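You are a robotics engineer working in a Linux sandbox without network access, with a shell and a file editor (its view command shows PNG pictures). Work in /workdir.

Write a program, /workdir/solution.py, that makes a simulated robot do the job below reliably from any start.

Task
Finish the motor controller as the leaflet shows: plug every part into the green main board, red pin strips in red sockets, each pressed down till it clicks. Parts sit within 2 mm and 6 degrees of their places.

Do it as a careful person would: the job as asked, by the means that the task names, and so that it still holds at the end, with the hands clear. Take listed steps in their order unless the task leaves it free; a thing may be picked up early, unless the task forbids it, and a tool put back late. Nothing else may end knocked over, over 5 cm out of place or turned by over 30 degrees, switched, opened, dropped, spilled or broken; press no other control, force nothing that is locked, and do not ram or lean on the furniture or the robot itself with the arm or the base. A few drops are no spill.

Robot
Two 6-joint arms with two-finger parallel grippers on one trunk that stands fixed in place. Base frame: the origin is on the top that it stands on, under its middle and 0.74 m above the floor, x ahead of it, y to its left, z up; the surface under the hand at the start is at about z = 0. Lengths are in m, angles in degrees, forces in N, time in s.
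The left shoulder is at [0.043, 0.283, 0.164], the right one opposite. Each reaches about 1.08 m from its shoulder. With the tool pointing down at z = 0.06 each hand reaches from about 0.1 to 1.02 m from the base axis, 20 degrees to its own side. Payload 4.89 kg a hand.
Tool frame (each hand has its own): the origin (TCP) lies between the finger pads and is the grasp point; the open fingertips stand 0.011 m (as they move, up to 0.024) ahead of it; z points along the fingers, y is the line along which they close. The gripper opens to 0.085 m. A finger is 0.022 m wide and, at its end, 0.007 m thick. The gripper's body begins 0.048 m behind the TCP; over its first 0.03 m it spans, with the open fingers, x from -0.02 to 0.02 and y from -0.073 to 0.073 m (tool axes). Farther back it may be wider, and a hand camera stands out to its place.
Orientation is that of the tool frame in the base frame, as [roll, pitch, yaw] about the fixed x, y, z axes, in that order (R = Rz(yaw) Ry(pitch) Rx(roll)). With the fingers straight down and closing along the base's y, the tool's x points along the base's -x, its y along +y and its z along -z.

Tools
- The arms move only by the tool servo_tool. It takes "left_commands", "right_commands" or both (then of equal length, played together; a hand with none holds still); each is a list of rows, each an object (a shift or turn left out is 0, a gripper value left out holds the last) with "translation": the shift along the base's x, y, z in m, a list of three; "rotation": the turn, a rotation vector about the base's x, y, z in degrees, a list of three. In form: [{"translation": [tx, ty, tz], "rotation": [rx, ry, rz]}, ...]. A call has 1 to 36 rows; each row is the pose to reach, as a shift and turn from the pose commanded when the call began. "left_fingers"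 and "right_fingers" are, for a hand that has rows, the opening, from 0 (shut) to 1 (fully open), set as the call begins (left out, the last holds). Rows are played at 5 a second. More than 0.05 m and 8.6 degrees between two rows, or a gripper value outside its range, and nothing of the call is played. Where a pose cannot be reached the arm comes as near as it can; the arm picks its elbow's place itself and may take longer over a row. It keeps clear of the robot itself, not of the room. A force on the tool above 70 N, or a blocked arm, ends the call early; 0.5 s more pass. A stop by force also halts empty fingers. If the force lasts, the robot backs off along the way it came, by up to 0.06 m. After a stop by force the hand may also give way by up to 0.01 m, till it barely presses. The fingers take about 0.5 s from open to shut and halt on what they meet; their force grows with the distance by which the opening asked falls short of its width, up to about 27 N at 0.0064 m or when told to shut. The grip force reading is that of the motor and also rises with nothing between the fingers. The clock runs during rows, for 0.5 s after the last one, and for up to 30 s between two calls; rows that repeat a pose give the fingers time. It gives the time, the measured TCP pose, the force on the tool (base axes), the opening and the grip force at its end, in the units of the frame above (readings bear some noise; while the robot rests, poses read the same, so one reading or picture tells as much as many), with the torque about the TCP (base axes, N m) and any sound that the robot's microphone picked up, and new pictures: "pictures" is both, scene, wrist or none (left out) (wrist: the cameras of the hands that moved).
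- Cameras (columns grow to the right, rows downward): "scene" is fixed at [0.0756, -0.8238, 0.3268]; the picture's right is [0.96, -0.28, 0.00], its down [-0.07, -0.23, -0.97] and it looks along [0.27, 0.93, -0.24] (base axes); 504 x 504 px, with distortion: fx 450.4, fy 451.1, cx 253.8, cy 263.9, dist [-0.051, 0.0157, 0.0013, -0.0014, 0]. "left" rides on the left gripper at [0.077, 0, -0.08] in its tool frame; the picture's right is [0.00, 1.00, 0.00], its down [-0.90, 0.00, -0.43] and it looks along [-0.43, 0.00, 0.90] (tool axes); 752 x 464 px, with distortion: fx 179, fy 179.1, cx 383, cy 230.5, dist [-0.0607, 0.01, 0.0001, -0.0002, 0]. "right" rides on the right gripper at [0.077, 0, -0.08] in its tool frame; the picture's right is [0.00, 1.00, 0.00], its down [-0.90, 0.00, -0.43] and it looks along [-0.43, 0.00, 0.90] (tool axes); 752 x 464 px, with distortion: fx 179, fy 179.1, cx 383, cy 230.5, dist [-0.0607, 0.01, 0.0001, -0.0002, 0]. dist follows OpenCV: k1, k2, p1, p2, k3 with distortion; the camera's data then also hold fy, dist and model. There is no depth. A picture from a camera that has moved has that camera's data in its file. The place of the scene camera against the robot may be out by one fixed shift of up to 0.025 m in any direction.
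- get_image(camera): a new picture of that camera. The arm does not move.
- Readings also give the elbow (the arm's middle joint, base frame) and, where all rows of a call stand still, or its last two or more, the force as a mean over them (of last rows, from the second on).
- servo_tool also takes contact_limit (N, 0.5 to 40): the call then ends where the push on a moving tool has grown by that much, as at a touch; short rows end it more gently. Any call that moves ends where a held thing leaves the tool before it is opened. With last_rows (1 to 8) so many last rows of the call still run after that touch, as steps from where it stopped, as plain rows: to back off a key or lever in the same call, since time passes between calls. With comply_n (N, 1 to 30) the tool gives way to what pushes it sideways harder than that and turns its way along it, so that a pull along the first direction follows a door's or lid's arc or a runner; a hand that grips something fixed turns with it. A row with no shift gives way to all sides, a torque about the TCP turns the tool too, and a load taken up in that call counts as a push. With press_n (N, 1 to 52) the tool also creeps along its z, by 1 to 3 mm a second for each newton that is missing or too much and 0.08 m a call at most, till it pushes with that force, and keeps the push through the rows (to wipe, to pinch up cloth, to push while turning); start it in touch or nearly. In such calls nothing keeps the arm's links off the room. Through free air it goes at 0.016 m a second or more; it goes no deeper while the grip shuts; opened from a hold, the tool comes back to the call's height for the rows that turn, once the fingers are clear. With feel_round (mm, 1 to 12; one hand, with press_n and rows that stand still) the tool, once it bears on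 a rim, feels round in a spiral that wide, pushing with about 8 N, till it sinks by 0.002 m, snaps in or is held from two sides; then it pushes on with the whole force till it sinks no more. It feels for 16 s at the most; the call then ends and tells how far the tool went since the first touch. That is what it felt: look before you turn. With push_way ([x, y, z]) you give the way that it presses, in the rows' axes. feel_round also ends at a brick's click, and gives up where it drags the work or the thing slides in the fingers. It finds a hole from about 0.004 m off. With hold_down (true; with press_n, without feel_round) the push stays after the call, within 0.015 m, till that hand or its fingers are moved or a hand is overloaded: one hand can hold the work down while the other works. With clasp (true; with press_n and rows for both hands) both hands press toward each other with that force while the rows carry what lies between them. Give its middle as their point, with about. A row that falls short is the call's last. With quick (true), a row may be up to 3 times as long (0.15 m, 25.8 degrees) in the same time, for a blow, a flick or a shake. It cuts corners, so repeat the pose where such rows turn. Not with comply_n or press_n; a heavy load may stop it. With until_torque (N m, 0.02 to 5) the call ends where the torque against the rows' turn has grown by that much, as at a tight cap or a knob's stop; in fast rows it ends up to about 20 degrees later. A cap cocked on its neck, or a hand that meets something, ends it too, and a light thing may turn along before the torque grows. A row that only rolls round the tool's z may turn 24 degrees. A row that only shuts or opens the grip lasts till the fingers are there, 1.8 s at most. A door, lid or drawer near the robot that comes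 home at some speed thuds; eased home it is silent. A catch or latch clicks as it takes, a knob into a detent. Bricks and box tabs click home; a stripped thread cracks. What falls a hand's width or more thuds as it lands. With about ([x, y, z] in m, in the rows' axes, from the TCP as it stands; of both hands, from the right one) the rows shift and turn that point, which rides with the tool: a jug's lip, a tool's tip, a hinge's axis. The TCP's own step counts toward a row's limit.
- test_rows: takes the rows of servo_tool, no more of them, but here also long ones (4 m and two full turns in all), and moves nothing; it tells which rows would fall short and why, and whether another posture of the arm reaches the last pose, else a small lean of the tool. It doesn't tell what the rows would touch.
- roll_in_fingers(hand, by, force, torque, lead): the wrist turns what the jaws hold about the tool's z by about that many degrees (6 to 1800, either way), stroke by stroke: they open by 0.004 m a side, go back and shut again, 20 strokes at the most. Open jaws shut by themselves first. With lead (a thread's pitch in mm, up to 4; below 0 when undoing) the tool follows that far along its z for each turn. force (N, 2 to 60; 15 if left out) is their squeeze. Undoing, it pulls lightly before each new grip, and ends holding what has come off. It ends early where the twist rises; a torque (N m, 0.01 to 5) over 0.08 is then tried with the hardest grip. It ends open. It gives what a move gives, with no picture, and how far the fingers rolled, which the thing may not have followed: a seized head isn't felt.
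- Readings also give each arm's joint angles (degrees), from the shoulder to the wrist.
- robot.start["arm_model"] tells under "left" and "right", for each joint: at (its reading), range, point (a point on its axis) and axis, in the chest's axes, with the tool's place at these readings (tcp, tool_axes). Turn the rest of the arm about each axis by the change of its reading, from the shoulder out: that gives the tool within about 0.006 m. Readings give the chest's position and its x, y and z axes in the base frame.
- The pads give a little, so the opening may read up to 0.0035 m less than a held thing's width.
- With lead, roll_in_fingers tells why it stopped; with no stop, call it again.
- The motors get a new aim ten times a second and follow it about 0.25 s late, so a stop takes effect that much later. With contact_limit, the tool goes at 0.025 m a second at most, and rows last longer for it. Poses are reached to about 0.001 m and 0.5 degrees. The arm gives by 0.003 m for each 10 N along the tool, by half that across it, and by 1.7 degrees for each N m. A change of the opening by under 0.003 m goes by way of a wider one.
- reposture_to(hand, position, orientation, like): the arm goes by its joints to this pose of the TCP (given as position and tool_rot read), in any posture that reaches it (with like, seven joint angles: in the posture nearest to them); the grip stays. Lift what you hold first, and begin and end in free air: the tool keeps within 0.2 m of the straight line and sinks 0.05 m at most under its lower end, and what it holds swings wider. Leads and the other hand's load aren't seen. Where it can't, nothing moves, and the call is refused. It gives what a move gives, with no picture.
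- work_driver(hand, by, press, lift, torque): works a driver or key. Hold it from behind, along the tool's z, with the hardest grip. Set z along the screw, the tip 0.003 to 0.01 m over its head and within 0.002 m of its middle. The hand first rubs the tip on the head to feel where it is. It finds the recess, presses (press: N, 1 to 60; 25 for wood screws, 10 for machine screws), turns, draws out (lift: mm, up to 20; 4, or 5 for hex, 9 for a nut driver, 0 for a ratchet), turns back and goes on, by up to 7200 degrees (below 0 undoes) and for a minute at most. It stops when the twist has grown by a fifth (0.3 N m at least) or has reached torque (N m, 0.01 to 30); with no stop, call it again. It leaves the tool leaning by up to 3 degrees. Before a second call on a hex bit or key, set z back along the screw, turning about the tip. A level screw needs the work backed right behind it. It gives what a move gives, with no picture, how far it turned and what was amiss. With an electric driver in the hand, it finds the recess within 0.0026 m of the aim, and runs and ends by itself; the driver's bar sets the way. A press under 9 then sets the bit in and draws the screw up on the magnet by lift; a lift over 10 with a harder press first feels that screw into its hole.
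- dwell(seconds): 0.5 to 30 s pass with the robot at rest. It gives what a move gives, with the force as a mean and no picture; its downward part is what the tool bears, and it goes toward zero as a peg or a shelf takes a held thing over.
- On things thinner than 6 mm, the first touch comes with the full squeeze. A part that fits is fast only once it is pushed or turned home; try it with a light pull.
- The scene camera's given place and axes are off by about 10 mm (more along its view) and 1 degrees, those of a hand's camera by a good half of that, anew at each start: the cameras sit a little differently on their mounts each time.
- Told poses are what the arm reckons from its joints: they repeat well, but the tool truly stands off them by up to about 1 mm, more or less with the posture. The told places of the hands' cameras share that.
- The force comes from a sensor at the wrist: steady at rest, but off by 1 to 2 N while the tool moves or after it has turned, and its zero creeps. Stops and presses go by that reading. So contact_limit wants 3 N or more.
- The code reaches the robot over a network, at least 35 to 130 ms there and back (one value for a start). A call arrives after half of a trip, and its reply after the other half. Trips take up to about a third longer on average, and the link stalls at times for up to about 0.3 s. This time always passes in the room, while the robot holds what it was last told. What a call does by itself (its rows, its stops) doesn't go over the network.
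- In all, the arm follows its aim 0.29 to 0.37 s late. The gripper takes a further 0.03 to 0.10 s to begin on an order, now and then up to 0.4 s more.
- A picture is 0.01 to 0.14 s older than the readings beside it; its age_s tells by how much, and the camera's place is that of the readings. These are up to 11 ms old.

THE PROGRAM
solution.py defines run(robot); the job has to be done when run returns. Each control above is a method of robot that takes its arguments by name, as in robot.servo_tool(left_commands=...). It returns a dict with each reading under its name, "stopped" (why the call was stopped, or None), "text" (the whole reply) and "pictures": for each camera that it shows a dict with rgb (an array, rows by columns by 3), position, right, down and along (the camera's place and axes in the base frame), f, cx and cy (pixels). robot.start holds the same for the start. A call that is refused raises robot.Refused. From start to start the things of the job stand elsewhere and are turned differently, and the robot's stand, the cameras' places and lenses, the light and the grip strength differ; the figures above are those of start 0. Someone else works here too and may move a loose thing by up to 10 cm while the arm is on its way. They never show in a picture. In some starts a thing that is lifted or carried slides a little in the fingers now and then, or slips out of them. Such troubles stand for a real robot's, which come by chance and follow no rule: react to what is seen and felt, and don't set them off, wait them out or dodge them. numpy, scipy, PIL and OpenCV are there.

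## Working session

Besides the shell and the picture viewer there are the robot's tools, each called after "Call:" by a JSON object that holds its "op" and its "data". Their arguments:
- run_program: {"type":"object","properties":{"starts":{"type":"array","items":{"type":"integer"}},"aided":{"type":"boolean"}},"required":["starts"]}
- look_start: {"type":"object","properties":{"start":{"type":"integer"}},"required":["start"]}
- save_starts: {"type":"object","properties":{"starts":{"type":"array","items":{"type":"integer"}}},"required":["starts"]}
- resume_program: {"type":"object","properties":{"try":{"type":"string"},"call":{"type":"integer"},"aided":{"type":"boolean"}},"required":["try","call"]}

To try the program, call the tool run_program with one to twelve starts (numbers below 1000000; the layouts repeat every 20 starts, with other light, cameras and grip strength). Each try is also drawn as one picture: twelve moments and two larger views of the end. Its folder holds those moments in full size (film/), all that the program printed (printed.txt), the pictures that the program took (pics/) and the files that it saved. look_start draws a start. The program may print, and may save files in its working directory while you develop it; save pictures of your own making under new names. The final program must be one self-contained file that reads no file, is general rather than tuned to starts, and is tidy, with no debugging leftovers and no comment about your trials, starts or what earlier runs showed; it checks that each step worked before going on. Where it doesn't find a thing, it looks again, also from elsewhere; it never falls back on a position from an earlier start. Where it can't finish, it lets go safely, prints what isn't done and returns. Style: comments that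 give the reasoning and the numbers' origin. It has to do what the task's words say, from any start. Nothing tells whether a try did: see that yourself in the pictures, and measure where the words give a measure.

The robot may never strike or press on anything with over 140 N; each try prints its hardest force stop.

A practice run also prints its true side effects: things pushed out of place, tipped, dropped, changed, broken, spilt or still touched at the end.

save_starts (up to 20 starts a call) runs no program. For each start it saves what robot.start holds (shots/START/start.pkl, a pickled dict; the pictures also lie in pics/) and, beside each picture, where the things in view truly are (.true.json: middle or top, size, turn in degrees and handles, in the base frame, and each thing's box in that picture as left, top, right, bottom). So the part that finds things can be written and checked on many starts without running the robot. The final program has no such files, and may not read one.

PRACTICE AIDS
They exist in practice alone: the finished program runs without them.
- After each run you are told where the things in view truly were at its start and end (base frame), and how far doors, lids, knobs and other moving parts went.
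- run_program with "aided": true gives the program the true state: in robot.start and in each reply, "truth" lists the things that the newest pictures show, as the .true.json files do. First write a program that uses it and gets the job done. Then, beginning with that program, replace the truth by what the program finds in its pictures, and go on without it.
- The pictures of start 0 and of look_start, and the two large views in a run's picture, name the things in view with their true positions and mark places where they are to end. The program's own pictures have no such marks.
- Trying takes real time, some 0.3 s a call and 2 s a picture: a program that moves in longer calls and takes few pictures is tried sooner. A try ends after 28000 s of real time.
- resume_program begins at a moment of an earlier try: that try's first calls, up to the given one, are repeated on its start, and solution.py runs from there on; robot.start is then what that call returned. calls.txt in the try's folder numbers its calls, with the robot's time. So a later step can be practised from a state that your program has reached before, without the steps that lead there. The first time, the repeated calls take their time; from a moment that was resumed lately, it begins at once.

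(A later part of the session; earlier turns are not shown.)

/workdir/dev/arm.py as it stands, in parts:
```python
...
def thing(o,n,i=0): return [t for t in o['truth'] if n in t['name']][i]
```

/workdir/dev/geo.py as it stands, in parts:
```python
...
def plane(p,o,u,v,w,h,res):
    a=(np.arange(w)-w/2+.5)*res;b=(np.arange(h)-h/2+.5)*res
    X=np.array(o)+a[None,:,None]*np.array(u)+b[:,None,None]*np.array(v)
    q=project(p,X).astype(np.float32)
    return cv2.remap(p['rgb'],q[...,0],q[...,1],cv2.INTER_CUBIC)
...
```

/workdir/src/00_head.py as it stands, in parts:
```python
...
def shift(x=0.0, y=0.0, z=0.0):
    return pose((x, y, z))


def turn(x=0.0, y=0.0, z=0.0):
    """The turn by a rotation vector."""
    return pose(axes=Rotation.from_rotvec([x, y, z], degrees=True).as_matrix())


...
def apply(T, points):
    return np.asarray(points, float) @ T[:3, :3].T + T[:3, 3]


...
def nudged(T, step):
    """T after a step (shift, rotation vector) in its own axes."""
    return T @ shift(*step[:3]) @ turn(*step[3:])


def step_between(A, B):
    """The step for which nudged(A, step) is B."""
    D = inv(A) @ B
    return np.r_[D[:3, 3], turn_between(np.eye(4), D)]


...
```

View /tmp/a.png

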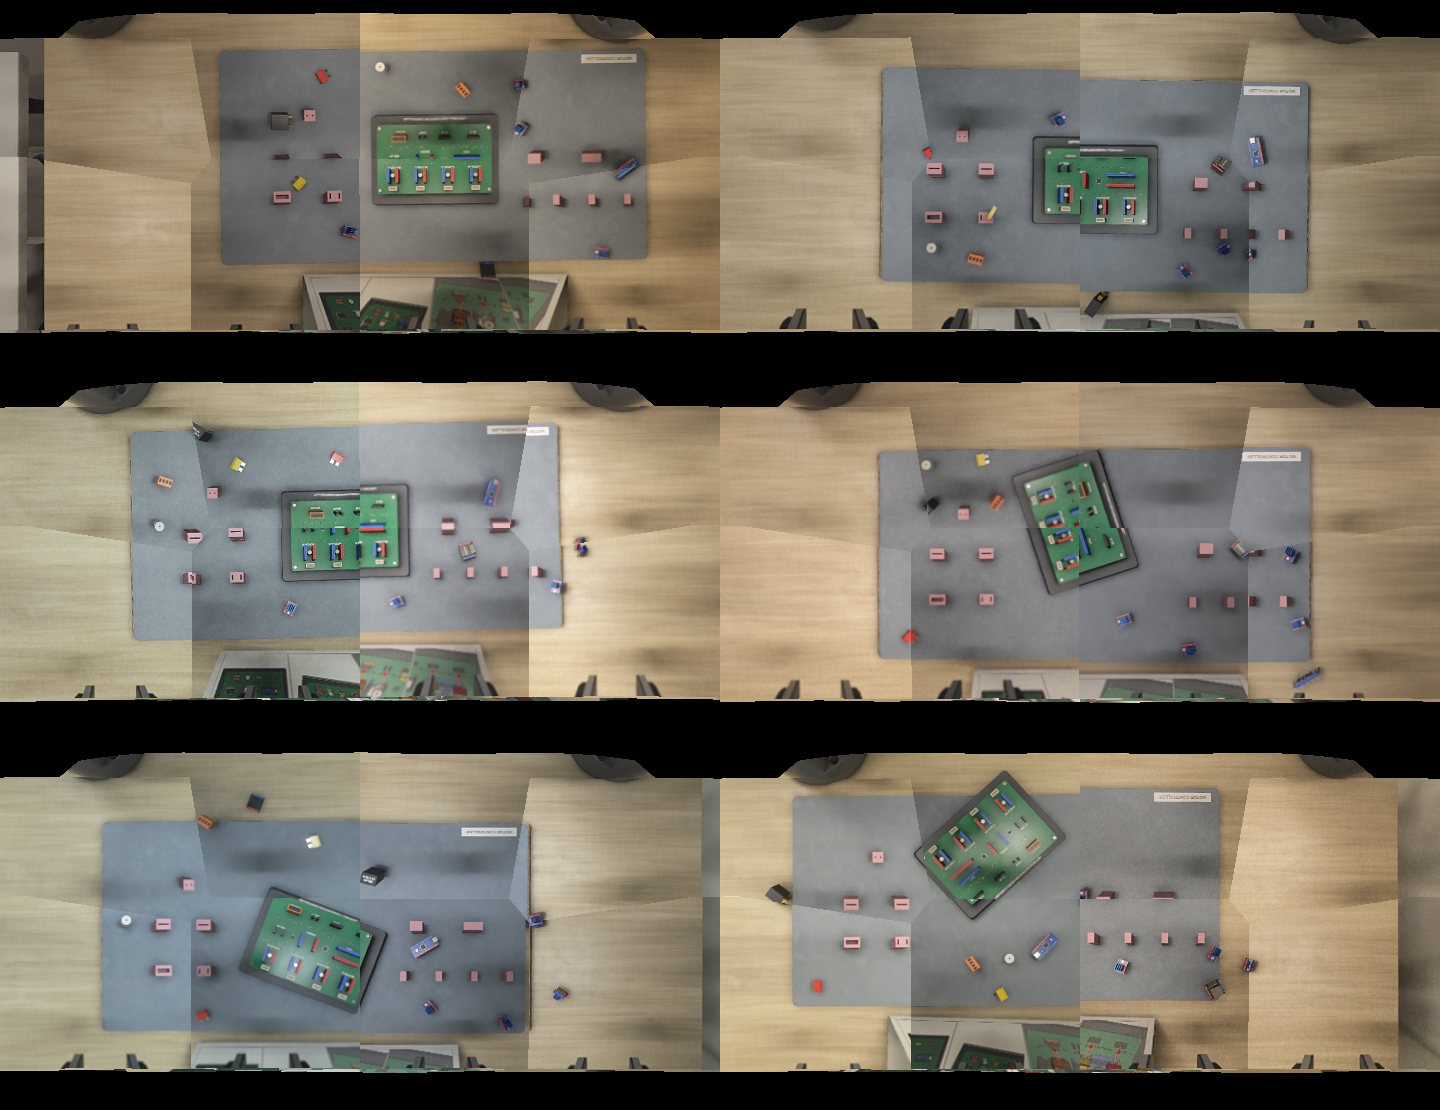

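```bash
cd /workdir; cat > src/10_shapes.py <<'E'
# ------------------------------------------------------------------ shapes
# Sizes and colours are those of the kit, as close pictures of it show them.

PAINTS = dict(
    mat=(126, 133, 142), pink=(200, 150, 160), paper=(195, 195, 190), plate=(70, 70, 75),
    green=(50, 125, 75), red=(180, 55, 55), blue=(55, 90, 175), purple=(95, 55, 135),
    navy=(45, 70, 145), fins=(35, 70, 125), black=(45, 45, 48), hole=(40, 35, 40),
    orange=(205, 115, 55), yellow=(205, 180, 55), white=(215, 215, 210), tan=(160, 140, 110),
    steel=(150, 148, 142), gold=(140, 125, 90))
PAINT = {name: number for number, name in enumerate(PAINTS)}
CORNERS = np.array(list(itertools.product((0, 1), repeat=3)))


def block(paint, size, z, at=((0, 0),)):
    """Upright boxes of one size (x, y), or cylinders if the size is one diameter."""
    half = np.ones(2) * size / 2
    return [(PAINT[paint], np.r_[p - half, z[0]], np.r_[p + half, z[1]], np.isscalar(size))
            for p in np.array(at, float).reshape(-1, 2)]


def grid(xs, ys):
    return list(itertools.product(np.atleast_1d(xs), np.atleast_1d(ys)))


def row(count, pitch=2.54):
    return (np.arange(count) - (count - 1) / 2) * pitch


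class Shape:
    """A rigid thing made of painted boxes and cylinders."""

    def __init__(self, *blocks):
        self.solids = sum(blocks, [])
        self.paint, self.low, self.high, self.round = map(np.array, zip(*self.solids))
        self.corners = self.low[:, None] + CORNERS * (self.high - self.low)[:, None]
        self.middle = (self.low.min(0) + self.high.max(0)) / 2
        self.size = self.high.max(0) - self.low.min(0)
        self.hull = self.middle + (CORNERS - 0.5) * self.size

    def foot(self, T):
        """The height of the lowest point."""
        return apply(T, self.corners)[..., 2].min()


# A socket's frame, and that of its part when seated, has the board's axes and
# lies in the middle of the pins, level with the socket's top.
PIN = 6.0                # length of all pins and blades
SOCKET = (-8.5, 0)       # from the green surface to the sockets' top
PRINT = (-0.1, 0.02)     # a mark on a socket's top


def strips_along_y(span):
    return (block("red", (4, 21.8), SOCKET, (-span / 2, 0)) + block("blue", (4, 21.8), SOCKET, (span / 2, 0))
            + block("hole", (1.2, 1.2), PRINT, grid(row(2, span), row(8))))


DRIVER_SOCKET = Shape(strips_along_y(12.7), block("black", 6, (-8.5, -0.9)), block("steel", 5.6, (-0.9, -0.8)))
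PROCESSOR_SOCKET = Shape(block("red", (39.6, 4), SOCKET, (0, 7.62)), block("blue", (39.6, 4), SOCKET, (0, -7.62)),
                         block("hole", (1.2, 1.2), PRINT, grid(row(15), row(2, 15.24))))
RADIO_SOCKET = Shape(strips_along_y(22))
RELAY_SOCKET = Shape(block("black", (4, 9.6), SOCKET, grid(row(2, 12.4), 0)))
FUSE_SOCKET = Shape(block("black", (17.6, 4), SOCKET))
BUZZER_SOCKET = Shape(block("black", (4, 4), SOCKET, grid(row(2, 7.6), 0)))
TERMINAL_SOCKET = Shape(block("orange", (20.6, 8.6), SOCKET), block("hole", (18.2, 6.2), PRINT))
MOTOR_PLUG = Shape(block("white", (12, 5.8), (-8.5, -1.5)), block("tan", (10, 3.8), (-1.6, -1.48)))

DRIVER = Shape(
    block("gold", (0.6, 0.6), (-PIN, 0), grid(row(2, 12.7), row(8))),
    block("red", (2.5, 20.3), (0, 2.5), (-6.35, 0)), block("blue", (2.5, 20.3), (0, 2.5), (6.35, 0)),
    block("purple", (15.2, 20.3), (2.5, 4.1)),
    block("red", (2.5, 20.3), (4.1, 4.2), (-6.35, 0)), block("blue", (2.5, 20.3), (4.1, 4.2), (6.35, 0)),
    block("steel", (1, 1), (4.2, 4.7), grid(row(2, 12.7), row(8))),
    block("white", (4, 4), (4.1, 5.6), (0, -7.8)),
    block("fins", (9, 9), (4.1, 7), (0, 1)), block("fins", (0.9, 9), (7, 15), grid(row(4, 2.7), 1)))
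PROCESSOR = Shape(
    block("gold", (0.6, 0.6), (-PIN, 0), grid(row(15), row(2, 15.24))),
    block("red", (38.1, 2.5), (0, 4.2), (0, 7.62)), block("blue", (38.1, 2.5), (0, 4.2), (0, -7.62)),
    block("navy", (43.2, 17.8), (2.5, 4.1)),
    block("steel", (1, 1), (4.2, 4.7), grid(row(15), row(2, 15.24))),
    block("paper", (9.2, 7.7), (4.1, 8), (-19.4, 0)), block("black", (7, 7), (4.1, 5.1), (2, 0)),
    block("white", (3.6, 4.4), (4.1, 5.8), (13, 0)))
RADIO = Shape(
    block("gold", (0.6, 0.6), (-PIN, 0), grid(row(2, 22), row(8))),
    block("red", (2.5, 20.3), (0, 4.2), (-11, 0)), block("blue", (2.5, 20.3), (0, 4.2), (11, 0)),
    block("black", (24.8, 24), (2.5, 4.1)),
    block("white", (1, 1), (4.2, 4.7), grid(row(2, 22), row(8))),
    block("steel", (16, 14), (4.1, 7.1), (0, -3.8)), block("tan", (0.6, 5.5), (4.1, 4.15), grid(row(7, 2.05) - 0.6, 8.3)))
RELAY = Shape(block("black", (22.6, 16), (0, 25)), block("gold", (0.8, 6.3), (-PIN, 0), grid(row(2, 12.4), 0)))
BUZZER = Shape(block("white", 14, (0, 11)), block("hole", 2.6, (10.9, 11.02)),
               block("steel", (0.7, 0.7), (-PIN, 0), grid(row(2, 7.6), 0)))
TERMINAL = Shape(block("orange", (21, 13), (0, 16)), block("orange", (17, 5), (-PIN, 0)),
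                 block("hole", (3, 6), (15.9, 16.02), grid(row(4, 5), 0)),
                 block("steel", (3, 0.1), (7, 10), grid(row(4, 5), -6.5)))


def fuse(paint):
    return Shape(block(paint, (19, 4), (0, 10.5)), block(paint, (19, 5.2), (10.5, 12.5)),
                 block("steel", (5.2, 0.7), (-PIN, 0), grid(row(2, 9.3), 0)))


E
cat > src/20_vision.py <<'E'
# ------------------------------------------------------------------ pictures

# Colours are compared as brightness and two colour differences. Glare and shade
# change mainly the brightness, so that counts for less.
TINT = np.array([[0.2, 0.2, 0.2], [0.8, -0.8, 0.0], [-0.4, -0.4, 0.8]], np.float32) / 255
PAINT_TINTS = np.array(list(PAINTS.values()), np.float32) @ TINT.T
RAYS = 3                 # rays along each side of a pixel when a shape is drawn


def blurred(image, sigma):
    return cv2.GaussianBlur(image, (0, 0), sigma, borderType=cv2.BORDER_REPLICATE).reshape(image.shape)


@dataclass
class Camera:
    """What the program learns about a hand's camera."""
    mount: np.ndarray = field(default_factory=pose)               # its true pose in its told one
    gain: np.ndarray = field(default_factory=lambda: np.ones(3))  # undoes the colour cast
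    blur: float = 0.7                                             # px


class View:
    """One picture, with the hands (shape, pose) that may hide things in it."""

    def __init__(self, picture, camera, hands):
        self.rgb, self.camera, self.hands = picture["rgb"], camera, hands
        axes = np.array([picture["right"], picture["down"], picture["along"]]).T
        self.told = pose(np.array(picture["position"]) * 1000, Rotation.from_matrix(axes).as_matrix())
        self.focal = np.array([picture["f"], picture.get("fy", picture["f"])])
        self.centre = np.array([picture["cx"], picture["cy"]])
        self.lens = picture.get("dist", np.zeros(5))
        self.size = np.array(self.rgb.shape[1::-1])

    @property
    def pose(self):
        return self.told @ self.camera.mount

    def radial(self, r2):
        k1, k2, _, _, k3 = self.lens
        return 1 + r2 * (k1 + r2 * (k2 + r2 * k3))

    def tangential(self, flat):
        p = np.array([self.lens[3], self.lens[2]])
        return 2 * flat * (flat @ p)[..., None] + p * (flat ** 2).sum(-1, keepdims=True)

    def lens_pixels(self, points):
        """Pixels of points given in the camera's frame."""
        flat = points[..., :2] / np.maximum(points[..., 2:], 1.0)
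        r2 = (flat ** 2).sum(-1, keepdims=True)
        flat = flat / np.sqrt(np.maximum(r2 / 25, 1))     # far outside, the lens formula no longer holds
        return (flat * self.radial(np.minimum(r2, 9)) + self.tangential(flat)) * self.focal + self.centre

    def pixels(self, points):
        return self.lens_pixels(apply(inv(self.pose), points))

    def rays(self, pixels):
        """Directions in the camera's frame, with z = 1."""
        true = np.linspace(0, 3, 300)
        stretch = self.radial(true ** 2)
        seen = (pixels - self.centre) / self.focal
        seen = seen - self.tangential(seen)
        flat = seen / np.interp(np.linalg.norm(seen, axis=-1), np.maximum.accumulate(true * stretch), stretch)[..., None]
        return np.concatenate([flat, np.ones_like(flat[..., :1])], -1).astype(np.float32)

    def on_level(self, pixels, height):
        """Where the pixels' rays meet a level plane."""
        T = self.pose
        rays = self.rays(pixels) @ T[:3, :3].T
        return T[:3, 3] + rays * (height - T[2, 3]) / np.minimum(rays[..., 2:], -1e-3)

    def tints(self, rgb):
        return (rgb * self.camera.gain).astype(np.float32) @ TINT.T


class Window:
    """A rectangle of a picture into which shapes are drawn by casting rays."""

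    def __init__(self, view, low, high, fine):
        self.view, self.fine = view, fine
        self.low = np.clip(np.floor(low), 0, view.size - 4).astype(int)
        self.high = np.clip(np.ceil(high), self.low + 4, view.size).astype(int)
        self.width, self.height = self.high - self.low
        self.area = np.s_[self.low[1]:self.high[1], self.low[0]:self.high[0]]
        v, u = np.mgrid[:self.height * fine, :self.width * fine]
        # The rays stand on a skewed grid, so that upright edges are resolved finer than their spacing.
        du, dv = (v % fine + 0.5) / fine, 1 - (u % fine + 0.5) / fine
        self.rays = view.rays(np.stack([u + du, v + dv], -1) / fine - 0.5 + self.low)
        self.pixel = (v // fine) * self.width + u // fine

    def draw(self, things):
        """Per ray the depth and the face (3 * paint + its normal's axis, or -1) of the nearest thing."""
        depth = np.full(self.pixel.shape, np.inf, np.float32)
        face = np.full(self.pixel.shape, -1)
        for shape, T in things:
            M = inv(self.view.pose) @ T
            spots = (self.view.lens_pixels(apply(M, shape.corners)) - self.low + 0.5) * self.fine
            slack = 1 + 0.06 * np.ptp(spots, axis=1).max(1, keepdims=True)      # the lens bends long edges
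            starts = np.clip(spots.min(1) - slack, 0, depth.shape[::-1]).astype(int)
            ends = np.clip(spots.max(1) + slack, 0, depth.shape[::-1]).astype(int)
            shown = np.flatnonzero((ends > starts).all(1))
            if not len(shown):
                continue
            eye = inv(M)[:3, 3]
            rays = np.tensordot(M[:3, :3].T.astype(np.float32), self.rays, (1, 2))
            slowness = 1 / np.where(rays == 0, np.float32(1e-9), rays)
            lows = (shape.low - eye).astype(np.float32)[..., None, None]
            highs = (shape.high - eye).astype(np.float32)[..., None, None]
            for i in shown:
                box = np.s_[..., starts[i, 1]:ends[i, 1], starts[i, 0]:ends[i, 0]]
                a, b = lows[i] * slowness[box], highs[i] * slowness[box]
                enter, leave = np.minimum(a, b), np.maximum(a, b)
                if shape.round[i]:
                    flat, middle = rays[box][:2], (lows[i] + highs[i])[:2] / 2
                    norm = (flat ** 2).sum(0) + 1e-12
                    nearest = (flat * middle).sum(0) / norm
                    inside = (highs[i, 0] - middle[0]) ** 2 - ((flat * nearest - middle) ** 2).sum(0)
                    chord = np.sign(inside) * np.sqrt(np.abs(inside) / norm)
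                    enter[:2], leave[:2] = nearest - chord, nearest + chord
                near = enter.max(0)
                hit = (near < leave.min(0)) & (near < depth[box]) & (near > 0)
                np.copyto(depth[box], near, where=hit)
                np.copyto(face[box], 3 * shape.paint[i] + np.where(near == enter[2], 2, near == enter[1]), where=hit)
        return depth, face

    def shares(self, face, blur):
        """The faces that show, and the share of each in each pixel."""
        drawn = face >= 0
        faces = np.flatnonzero(np.bincount(face[drawn], minlength=1) + (not drawn.any()))
        slots = self.pixel[drawn] * len(faces) + np.searchsorted(faces, face[drawn])
        count = np.bincount(slots, minlength=self.height * self.width * len(faces))
        return faces, blurred(count.reshape(self.height, self.width, -1).astype(np.float32) / self.fine ** 2, blur)

    def shrunk(self, image):
        return cv2.resize(image.astype(np.float32), (self.width, self.height), interpolation=cv2.INTER_AREA)


def face_tints(faces, T):
    """The colours to expect; the light comes from above, so upright faces have about half of it."""
    return PAINT_TINTS[faces // 3] * (0.55 + 0.45 * np.abs(T[2, faces % 3, None])).astype(np.float32)


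class Patch(Window):
    """The piece of a picture round one shape, explained as that shape in front of a background.

    The background is the known things around, each face in a colour of its own, plus a smooth
    field for shade and glare. All colours are solved for, so the light need not be known.
    """

    def __init__(self, view, shape, T, around=(), margin=6, fine=RAYS):
        spots = view.pixels(apply(T, shape.corners.reshape(-1, 3)))
        low, high = spots.min(0) - margin, spots.max(0) + margin + 1
        super().__init__(view, low, high, fine)
        self.shape = shape
        self.seen = view.tints(view.rgb[self.area])
        self.mid_rays = self.shrunk(self.rays)
        self.behind, face = self.draw(around)
        self.behind[face // 3 == PAINT["mat"]] = np.inf
        self.hand_depth = self.draw(view.hands)[0]
        self.ground = np.dstack([self.shares(face, view.camera.blur)[1], self.smooth_fields()])
        depth, face = self.draw([(shape, T)])
        self.usable = blurred(self.shrunk(self.hand_depth < depth), 0.8) < 0.1
        cover = self.shrunk(face >= 0)
        in_frame = ((spots > 0) & (spots < view.size)).all(1).mean()
        self.shown = in_frame * (cover * self.usable).sum() / (cover.sum() + 1)

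    def smooth_fields(self):
        """Tent functions some 12 px apart, too broad to mimic a part."""
        def tents(length):
            count = min(length // 12, 5) + 2
            return np.maximum(0, 1 - np.abs(np.linspace(0, count - 1, length)[:, None] - np.arange(count)))
        fields = tents(self.height)[:, None, :, None] * tents(self.width)[None, :, None, :]
        return fields.reshape(self.height, self.width, -1).astype(np.float32)

    def compare(self, T, soften=0.0, firm=1.0):
        """The misfit of pose T, that without the shape, and the normal equations for a better pose.

        soften (px) blurs both sides, which widens the pull; firm is how much the paints' own colours count.
        """
        blur = np.hypot(self.view.camera.blur, soften)
        depth, face = self.draw([(self.shape, T)])
        face[depth > self.behind + 2] = -1
        faces, shares = self.shares(face, blur)
        cover = shares.sum(-1, keepdims=True)
        seen, ground = (blurred(self.seen, soften), blurred(self.ground, soften)) if soften else (self.seen, self.ground)
        n, seen, usable = len(faces), seen.reshape(-1, 3), self.usable.ravel().astype(np.float32)
        level = np.median(seen, axis=0)
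        seen = seen - level
        basis = np.dstack([shares, (1 - cover) * ground]).reshape(len(seen), -1)
        expected = np.zeros((basis.shape[1], 3))
        expected[:n] = face_tints(faces, T) - level
        hold = np.full(expected.shape, 0.3)
        hold[:n] += firm * (usable @ basis[:, :n])[:, None] * [0.15, 0.7, 0.7]

        weight = usable
        for _ in range(2):
            weighted = basis.T * weight
            gram = weighted @ basis + hold.T[:, :, None] * np.eye(len(hold))
            colours = np.linalg.solve(gram, (weighted @ seen + hold * expected).T[..., None])[..., 0].T.astype(np.float32)
            error = seen - basis @ colours
            weight = usable / np.sqrt(1 + (error ** 2).sum(1) / OUTLIER ** 2)
        misfit = usable @ penalty(error) + (hold * (colours - expected) ** 2).sum()

        # How the picture changes with each of the six small steps of the pose.
        M = inv(self.view.pose) @ T
        drawn = face >= 0
        reach = (blurred(self.shrunk(np.where(drawn, depth, 0)), blur + 0.5) + 1e-4 * M[2, 3]) / (
            blurred(self.shrunk(drawn), blur + 0.5) + 1e-4)
        points = apply(inv(M), self.mid_rays * reach[..., None]).reshape(-1, 3)
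        front, back = shares @ colours[:n], ground @ colours[n:]
        slopes = [(np.gradient(cover, axis=a) * back - np.gradient(front, axis=a)).reshape(-1, 3) for a in (1, 0)]
        spacing = np.array([np.diff(self.mid_rays[..., :2], axis=a).mean((0, 1)) for a in (1, 0)])
        along = (M[:2, :3] - self.mid_rays.reshape(-1, 3)[:, :2, None] * M[2, :3]) / reach.reshape(-1, 1, 1)
        flow = np.concatenate([along, np.radians(np.cross(points[:, None], along))], -1)
        change = (np.stack(slopes, -1) @ np.linalg.inv(spacing).T @ flow).astype(np.float32).transpose(1, 0, 2)
        mixed = weighted @ change
        stiffness = sum((c.T * weight) @ c - m.T @ np.linalg.solve(g, m) for c, m, g in zip(change, mixed, gram))
        pull = np.einsum("cpk,pc->k", change, error * weight[:, None])
        self.model = (basis @ colours + level).reshape(self.seen.shape)
        return misfit, stiffness, pull


OUTLIER = 0.04           # a colour error beyond this (10 grey levels) counts less and less
NOISE = 0.08             # colour error of a pixel, set high because neighbours share theirs


def penalty(error):
    return 2 * OUTLIER ** 2 * (np.sqrt(1 + (error ** 2).sum(-1) / OUTLIER ** 2) - 1)


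@dataclass
class Fit:
    pose: np.ndarray
    misfit: float
    sureness: np.ndarray     # inverse covariance of a step from the pose


def refine(patches, T, spread=(20, 20, 20, 30, 30, 30), prior=None, soften=0.0, firm=1.0, rounds=6):
    """Gauss-Newton fit of one pose to patches; spread is the doubt about the prior along its own axes."""
    prior = T if prior is None else prior
    spring = np.diag(1.0 / np.square(spread))
    for _ in range(rounds):
        misfit, stiffness, pull = map(sum, zip(*(p.compare(T, soften, firm) for p in patches)))
        sureness = stiffness / NOISE ** 2 + spring
        step = np.linalg.solve(sureness, pull / NOISE ** 2 + spring @ step_between(T, prior))
        T = nudged(T, step / max(1, np.abs(step / [3, 3, 3, 10, 10, 10]).max()))
        if step @ stiffness @ step < NOISE ** 2 * 0.3:
            break
    return Fit(T, misfit, sureness)


E
cat > dev/lib.py <<'E'
import os;os.environ['OPENBLAS_NUM_THREADS']='1'
import glob,pickle,time,sys
for _f in sorted(glob.glob('/workdir/src/*.py')): exec(compile(open(_f).read(),_f,'exec'))
np.set_printoptions(precision=2,suppress=True,linewidth=170)
def save(n,im): cv2.imwrite(n,np.ascontiguousarray(np.clip(im,0,255).astype(np.uint8)[...,::-1]))
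def untint(t): return t@np.linalg.inv(TINT).T
def tile(ims,n,s=150):
    ims=[cv2.resize(np.clip(i,0,255).astype(np.uint8),None,fx=s/max(i.shape[:2]),fy=s/max(i.shape[:2]),interpolation=cv2.INTER_CUBIC) for i in ims]
    out=np.zeros((s*((len(ims)+n-1)//n),s*n,3),np.uint8)
    for k,i in enumerate(ims): out[k//n*s:k//n*s+i.shape[0],k%n*s:k%n*s+i.shape[1]]=i
    return out
def tcp(o,h): return pose(np.array(o[h+'_position'])*1e3,Rotation.from_euler('xyz',o[h+'_tool_rot'],degrees=True).as_matrix())
E
cat > /tmp/a.py <<'E'
exec(open('/workdir/dev/lib.py').read())
o=pickle.load(open('runs/004_start0/out.pkl','rb'));K=[k for k in o if k.startswith('board')]
cam=Camera(nudged(np.eye(4),[1.55,1,-.3,-.28,-.44,-.25]))
V=[View(o[k]['pictures']['left'],cam,[]) for k in K]
S=[(DRIVER_SOCKET,x,32.6) for x in (-59.1,-19.7,19.7,59.1)]+[(PROCESSOR_SOCKET,-47.5,-5.2),(RADIO_SOCKET,14.2,-5.2),(RELAY_SOCKET,59.3,-5.2),(FUSE_SOCKET,-57.3,-42),(FUSE_SOCKET,-15.5,-42),(BUZZER_SOCKET,17,-42),(TERMINAL_SOCKET,50,-42)]+[(MOTOR_PLUG,x,51.3) for x in (-59.1,-19.7,19.7,59.1)]
def moved(s,x,y): return Shape([(p,l+[x,y,0],h+[x,y,0],r) for p,l,h,r in s.solids])
B=shift(213.3,-5,33.1)@turn(z=88.41);out=[]
for k,v in zip(K,V):
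    t=time.time()
    P=[Patch(v,moved(*s),B,margin=5) for s in S];use=[i for i,p in enumerate(P) if p.shown>.95 and p.high[1]<265 and p.width*p.height<9000]
    f=refine([P[i] for i in use],B,soften=1,rounds=3);f=refine([P[i] for i in use],f.pose,firm=.03)
    print(k,len(use),step_between(B,f.pose),np.sqrt(np.diag(np.linalg.inv(f.sureness))),round(time.time()-t,1))
    if k=='board0': save('/tmp/a.png',tile([untint(x)*1.3 for i in use for x in (P[i].seen,P[i].model)],10))
    out.append((v,f.pose,{i:refine([P[i]],f.pose,firm=.03,spread=[2,2,2,.01,.01,.01]) for i in use},tcp(o[k],'left')))
pickle.dump((out,[(x,y) for _,x,y in S]),open('/tmp/b.pkl','wb'))
E
python3 /tmp/a.py
```

```text
board0 15 [ 0.04  0.29  0.83  0.69 -0.22  0.04] [0.02 0.01 0.04 0.07 0.03 0.01] 0.3
board1 7 [-0.14  0.34  0.26  0.08 -0.36  0.26] [0.01 0.02 0.02 0.05 0.03 0.02] 0.3
board2 6 [ 0.06  0.02  0.02 -0.23  0.    0.03] [0.04 0.04 0.06 0.08 0.06 0.04] 0.2
board3 4 [ 0.27 -0.21  0.12  0.45  0.43 -0.18] [0.03 0.02 0.19 0.26 0.05 0.02] 0.1
board4 4 [-0.07 -0.04  0.54  0.2   0.16  0.08] [0.06 0.02 0.18 0.23 0.06 0.03] 0.1
board5 11 [ 0.4   0.4   0.8   0.87 -0.25 -0.15] [0.02 0.03 0.06 0.08 0.07 0.02] 0.3
board6 10 [ 0.55  0.54  1.28  0.82  0.54 -0.32] [0.01 0.03 0.06 0.08 0.07 0.02] 0.2
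board7 6 [ 0.14 -0.02  0.57  0.56  0.17  0.1 ] [0.03 0.04 0.15 0.23 0.15 0.05] 0.1
board8 10 [-0.    0.18 -0.17  0.08  0.15  0.23] [0.02 0.02 0.03 0.04 0.03 0.02] 0.3
board9 13 [-0.16 -0.21  0.11 -0.   -0.28 -0.28] [0.02 0.03 0.02 0.04 0.03 0.03] 0.4
board10 8 [ 0.91  0.57  0.53 -0.26  0.18 -0.02] [0.04 0.04 0.04 0.06 0.05 0.07] 0.2
board11 14 [ 0.32  1.09  0.56  0.18 -0.11  0.1 ] [0.01 0.01 0.02 0.02 0.01 0.01] 0.6
board12 11 [ 0.07  0.03  0.85  0.63 -0.22  0.04] [0.02 0.02 0.05 0.07 0.06 0.02] 0.3
board13 7 [-0.65  0.39  0.37  0.15  0.01  0.33] [0.04 0.05 0.08 0.06 0.08 0.06] 0.2
board14 9 [-0.22 -0.12  1.   -0.04  0.38  0.15] [0.05 0.06 0.21 0.27 0.28 0.06] 0.1
```

View /tmp/a.png

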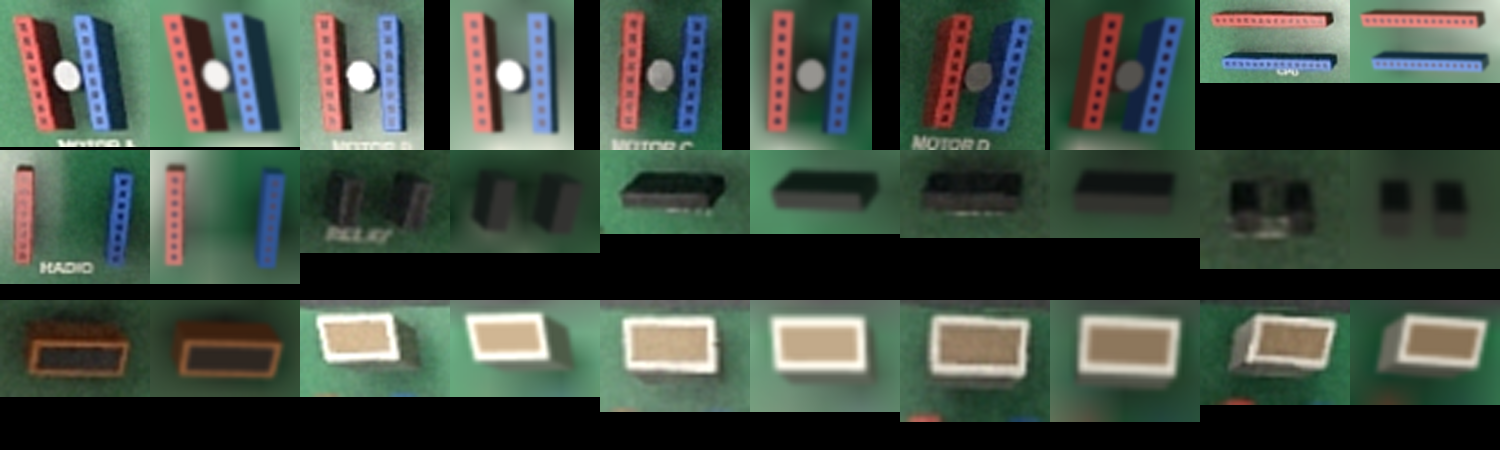

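```bash
cd /workdir; cat >> dev/lib.py <<'E'
def moved(s,x,y,z=0): return Shape([(p,l+[x,y,z],h+[x,y,z],r) for p,l,h,r in s.solids])
def tune(make,x,groups,its=3,d=.25,spread=(2,2,2,3,3,3),sig=1.):
    """groups: list of [patches,pose]; joint GN over shape numbers and poses by finite differences"""
    names=list(x);v=np.array([x[k] for k in names],float);v0=v.copy()
    def sh(v): return make(**dict(zip(names,v)))
    def res(P,s,T):
        r=[]
        for p in P: p.shape=s;p.compare(T,0,.02);r.append(((p.seen-p.model)*p.usable[...,None]).reshape(-1,3))
        return np.vstack(r)
    for it in range(its):
        H=np.eye(len(v))*(NOISE/sig)**2;g=H@(v0-v);s0=sh(v);S=[(sh(v+e*d),sh(v-e*d)) for e in np.eye(len(v))]
        for G in groups:
            P=G[0]
            for p in P:p.shape=s0
            G[1]=T=refine(P,G[1],spread,firm=.02).pose;r=res(P,s0,T);w=np.repeat((1+(r*r).sum(1)/OUTLIER**2)**-.5,3)
            J=np.array([(res(P,b,T)-res(P,a,T)).ravel()/2/d for a,b in S]+[(res(P,s0,nudged(T,-e))-res(P,s0,nudged(T,e))).ravel()/2/e.max() for e in np.diag([.25]*3+[1]*3)])
            A=(J*w)@J.T;b=(J*w)@r.ravel();n=len(v);A[n:,n:]+=np.diag(NOISE**2/np.square(spread));K=A[:n,n:]@np.linalg.inv(A[n:,n:])
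            H+=A[:n,:n]-K@A[n:,:n];g+=b[:n]-K@b[n:]
        v=v+np.clip(np.linalg.solve(H,g),-1,1)
    for G in groups: res(G[0],sh(v),G[1])
    return {k:round(float(a),2) for k,a in zip(names,v)}
E
cat > /tmp/a.py <<'E'
exec(open('/workdir/dev/lib.py').read())
out,XY=pickle.load(open('/tmp/b.pkl','rb'))
cam=out[0][0].camera
def drv(span,w,l,h,hole,cd,ch): return Shape(block("red",(w,l),(-h,0),(-span/2,0)),block("blue",(w,l),(-h,0),(span/2,0)),block("hole",(hole,hole),PRINT,grid(row(2,span),row(8))),block("navy",cd,(-h,-ch)),block("steel",cd-.2,(-ch,.05-ch)))
def rad(span,w,l,h,hole): return Shape(block("red",(w,l),(-h,0),(-span/2,0)),block("blue",(w,l),(-h,0),(span/2,0)),block("hole",(hole,hole),PRINT,grid(row(2,span),row(8))))
def cpu(span,w,l,h,hole): return Shape(block("red",(l,w),(-h,0),(0,span/2)),block("blue",(l,w),(-h,0),(0,-span/2)),block("hole",(hole,hole),PRINT,grid(row(15),row(2,span))))
def two(span,w,l,h): return Shape(block("black",(w,l),(-h,0),grid(row(2,span),0)))
def one(w,l,h): return Shape(block("black",(w,l),(-h,0)))
def ter(w,l,h,t): return Shape(block("orange",(w,l),(-h,0)),block("hole",(w-t,l-t),PRINT))
def plug(w,l,h,t): return Shape(block("white",(w,l),(-h,0)),block("tan",(w-t,l-t),PRINT))
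obs=[]
for make,x,ids,z in ((drv,dict(span=12.7,w=4,l=21.8,h=8.5,hole=1.2,cd=5.8,ch=.8),range(4),0),(cpu,dict(span=15.24,w=4,l=39.6,h=8.5,hole=1.2),[4],0),(rad,dict(span=22,w=4,l=21.8,h=8.5,hole=1.2),[5],0),(two,dict(span=12.4,w=4,l=9.6,h=8.5),[6],0),(one,dict(w=17.6,l=4,h=8.5),[7,8],0),(two,dict(span=7.6,w=4,l=4,h=8.5),[9],0),(ter,dict(w=20.6,l=8.6,h=8.5,t=2.4),[10],0),(plug,dict(w=12,l=5.8,h=7,t=2),range(11,15),-1.5)):
    G=[];W=[]
    for k,(v,B,fs,_) in enumerate(out):
        for i in ids:
            if i in fs: T=fs[i].pose@shift(*XY[i],z);G.append([[Patch(v,make(**x),T,margin=4)],T]);W.append((k,i))
    print(make.__name__,tune(make,x,G,spread=(2,2,2,.05,.05,.05)),flush=True)
    if make is drv:
        for b in (.3,.4,.5,.6,.7,.8): cam.blur=b;print(b,sum(g[0][0].compare(g[1],0,.02)[0] for g in G))
        cam.blur=.5
    for (k,i),(P,T) in zip(W,G):
        f=refine(P,T,(2,2,2,.01,.01,.01),firm=.02);M=inv(P[0].view.pose)@f.pose
        obs.append((k,i,M,f.sureness[:3,:3]))
pickle.dump((obs,[(v.told,t) for v,_,_,t in out],XY),open('/tmp/c.pkl','wb'))
E
time python3 /tmp/a.py
cat > /tmp/b.py <<'E'
exec(open('/workdir/dev/lib.py').read())
obs,V,XY=pickle.load(open('/tmp/c.pkl','rb'));n=len(V)
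NOM=np.mean([inv(t)@c for c,t in V],0);print(NOM[:3,3],np.std([(inv(t)@c)[:3,3] for c,t in V],0));NOM[:3,:3]=Rotation.from_matrix(NOM[:3,:3]).as_matrix()
L=[np.linalg.cholesky(H).T/2 for *_,H in obs]
for mode in (0,1):
    def f(x):
        B=shift(213.3,-5,33.1)@turn(z=88.41);S=x[6:51].reshape(15,3);D=x[51:].reshape(n,6)
        C=[inv(nudged(nudged(V[k][1]@NOM if mode else V[k][0],x[:6]),D[k]))@B for k in range(n)]
        return np.r_[np.concatenate([l@(M[:3,:3].T@(apply(C[k],S[i])-M[:3,3])) for l,(k,i,M,H) in zip(L,obs)]),(D/[.2,.2,.2,.05,.05,.05]).ravel()]
    r=least_squares(f,np.r_[np.zeros(6),np.c_[XY,np.zeros(15)].ravel(),np.zeros(6*n)],loss='soft_l1');x=r.x
    print(r.cost,len(obs),x[:6],x[51:].reshape(n,6).std(0));print(x[6:51].reshape(15,3).T)
E
python3 /tmp/b.py
```

```text
drv {'span': 12.75, 'w': 4.06, 'l': 21.76, 'h': 7.96, 'hole': 0.98, 'cd': 5.95, 'ch': 1.47}
0.3 103.97267832800759
0.4 98.99679228971783
0.5 91.06069801118234
0.6 85.03498449314333
0.7 81.22448274780886
0.8 78.83923022669356
cpu {'span': 15.24, 'w': 4.08, 'l': 39.48, 'h': 7.93, 'hole': 0.92}
rad {'span': 22.03, 'w': 4.13, 'l': 21.69, 'h': 7.99, 'hole': 0.76}
two {'span': 12.82, 'w': 3.82, 'l': 9.23, 'h': 8.12}
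one {'w': 17.75, 'l': 3.82, 'h': 8.48}
two {'span': 7.8, 'w': 3.77, 'l': 3.72, 'h': 8.59}
ter {'w': 20.8, 'l': 8.6, 'h': 8.24, 't': 2.62}
plug {'w': 11.95, 'l': 5.91, 'h': 6.6, 't': 1.94}
[ 77.     0.06 -80.  ] [0.31 0.41 0.16]
145.39330810137716 135 [ 1.56  0.85 -0.93 -0.35 -0.4  -0.29] [0.23 0.17 0.17 0.01 0.03 0.01]
[[-60.23 -20.01  20.23  60.52 -48.14  14.25  60.63 -58.19 -15.96  17.35  50.55 -60.19 -20.    20.21  60.47]
 [ 33.21  33.3   33.43  33.55  -5.04  -4.84  -4.72 -42.33 -42.23 -42.11 -42.    52.33  52.43  52.57  52.66]
 [ -0.38  -0.31  -0.25  -0.26  -0.32  -0.23  -0.39  -0.33  -0.29  -0.22  -0.09  -1.79  -1.75  -1.76  -1.71]]
146.4823579315248 135 [ 1.47  0.98 -1.02 -0.33 -0.4  -0.31] [0.24 0.15 0.15 0.01 0.03 0.01]
[[-60.74 -20.53  19.71  60.   -48.65  13.73  60.12 -58.69 -16.47  16.84  50.05 -60.69 -20.52  19.69  59.95]
 [ 33.16  33.26  33.4   33.53  -5.08  -4.86  -4.73 -42.35 -42.26 -42.13 -42.01  52.28  52.39  52.53  52.64]
 [ -0.15  -0.09  -0.06  -0.08  -0.09  -0.05  -0.23  -0.09  -0.1   -0.06   0.06  -1.53  -1.52  -1.57  -1.54]]
real	0m30.645s
user	0m30.382s
sys	0m0.252s
```

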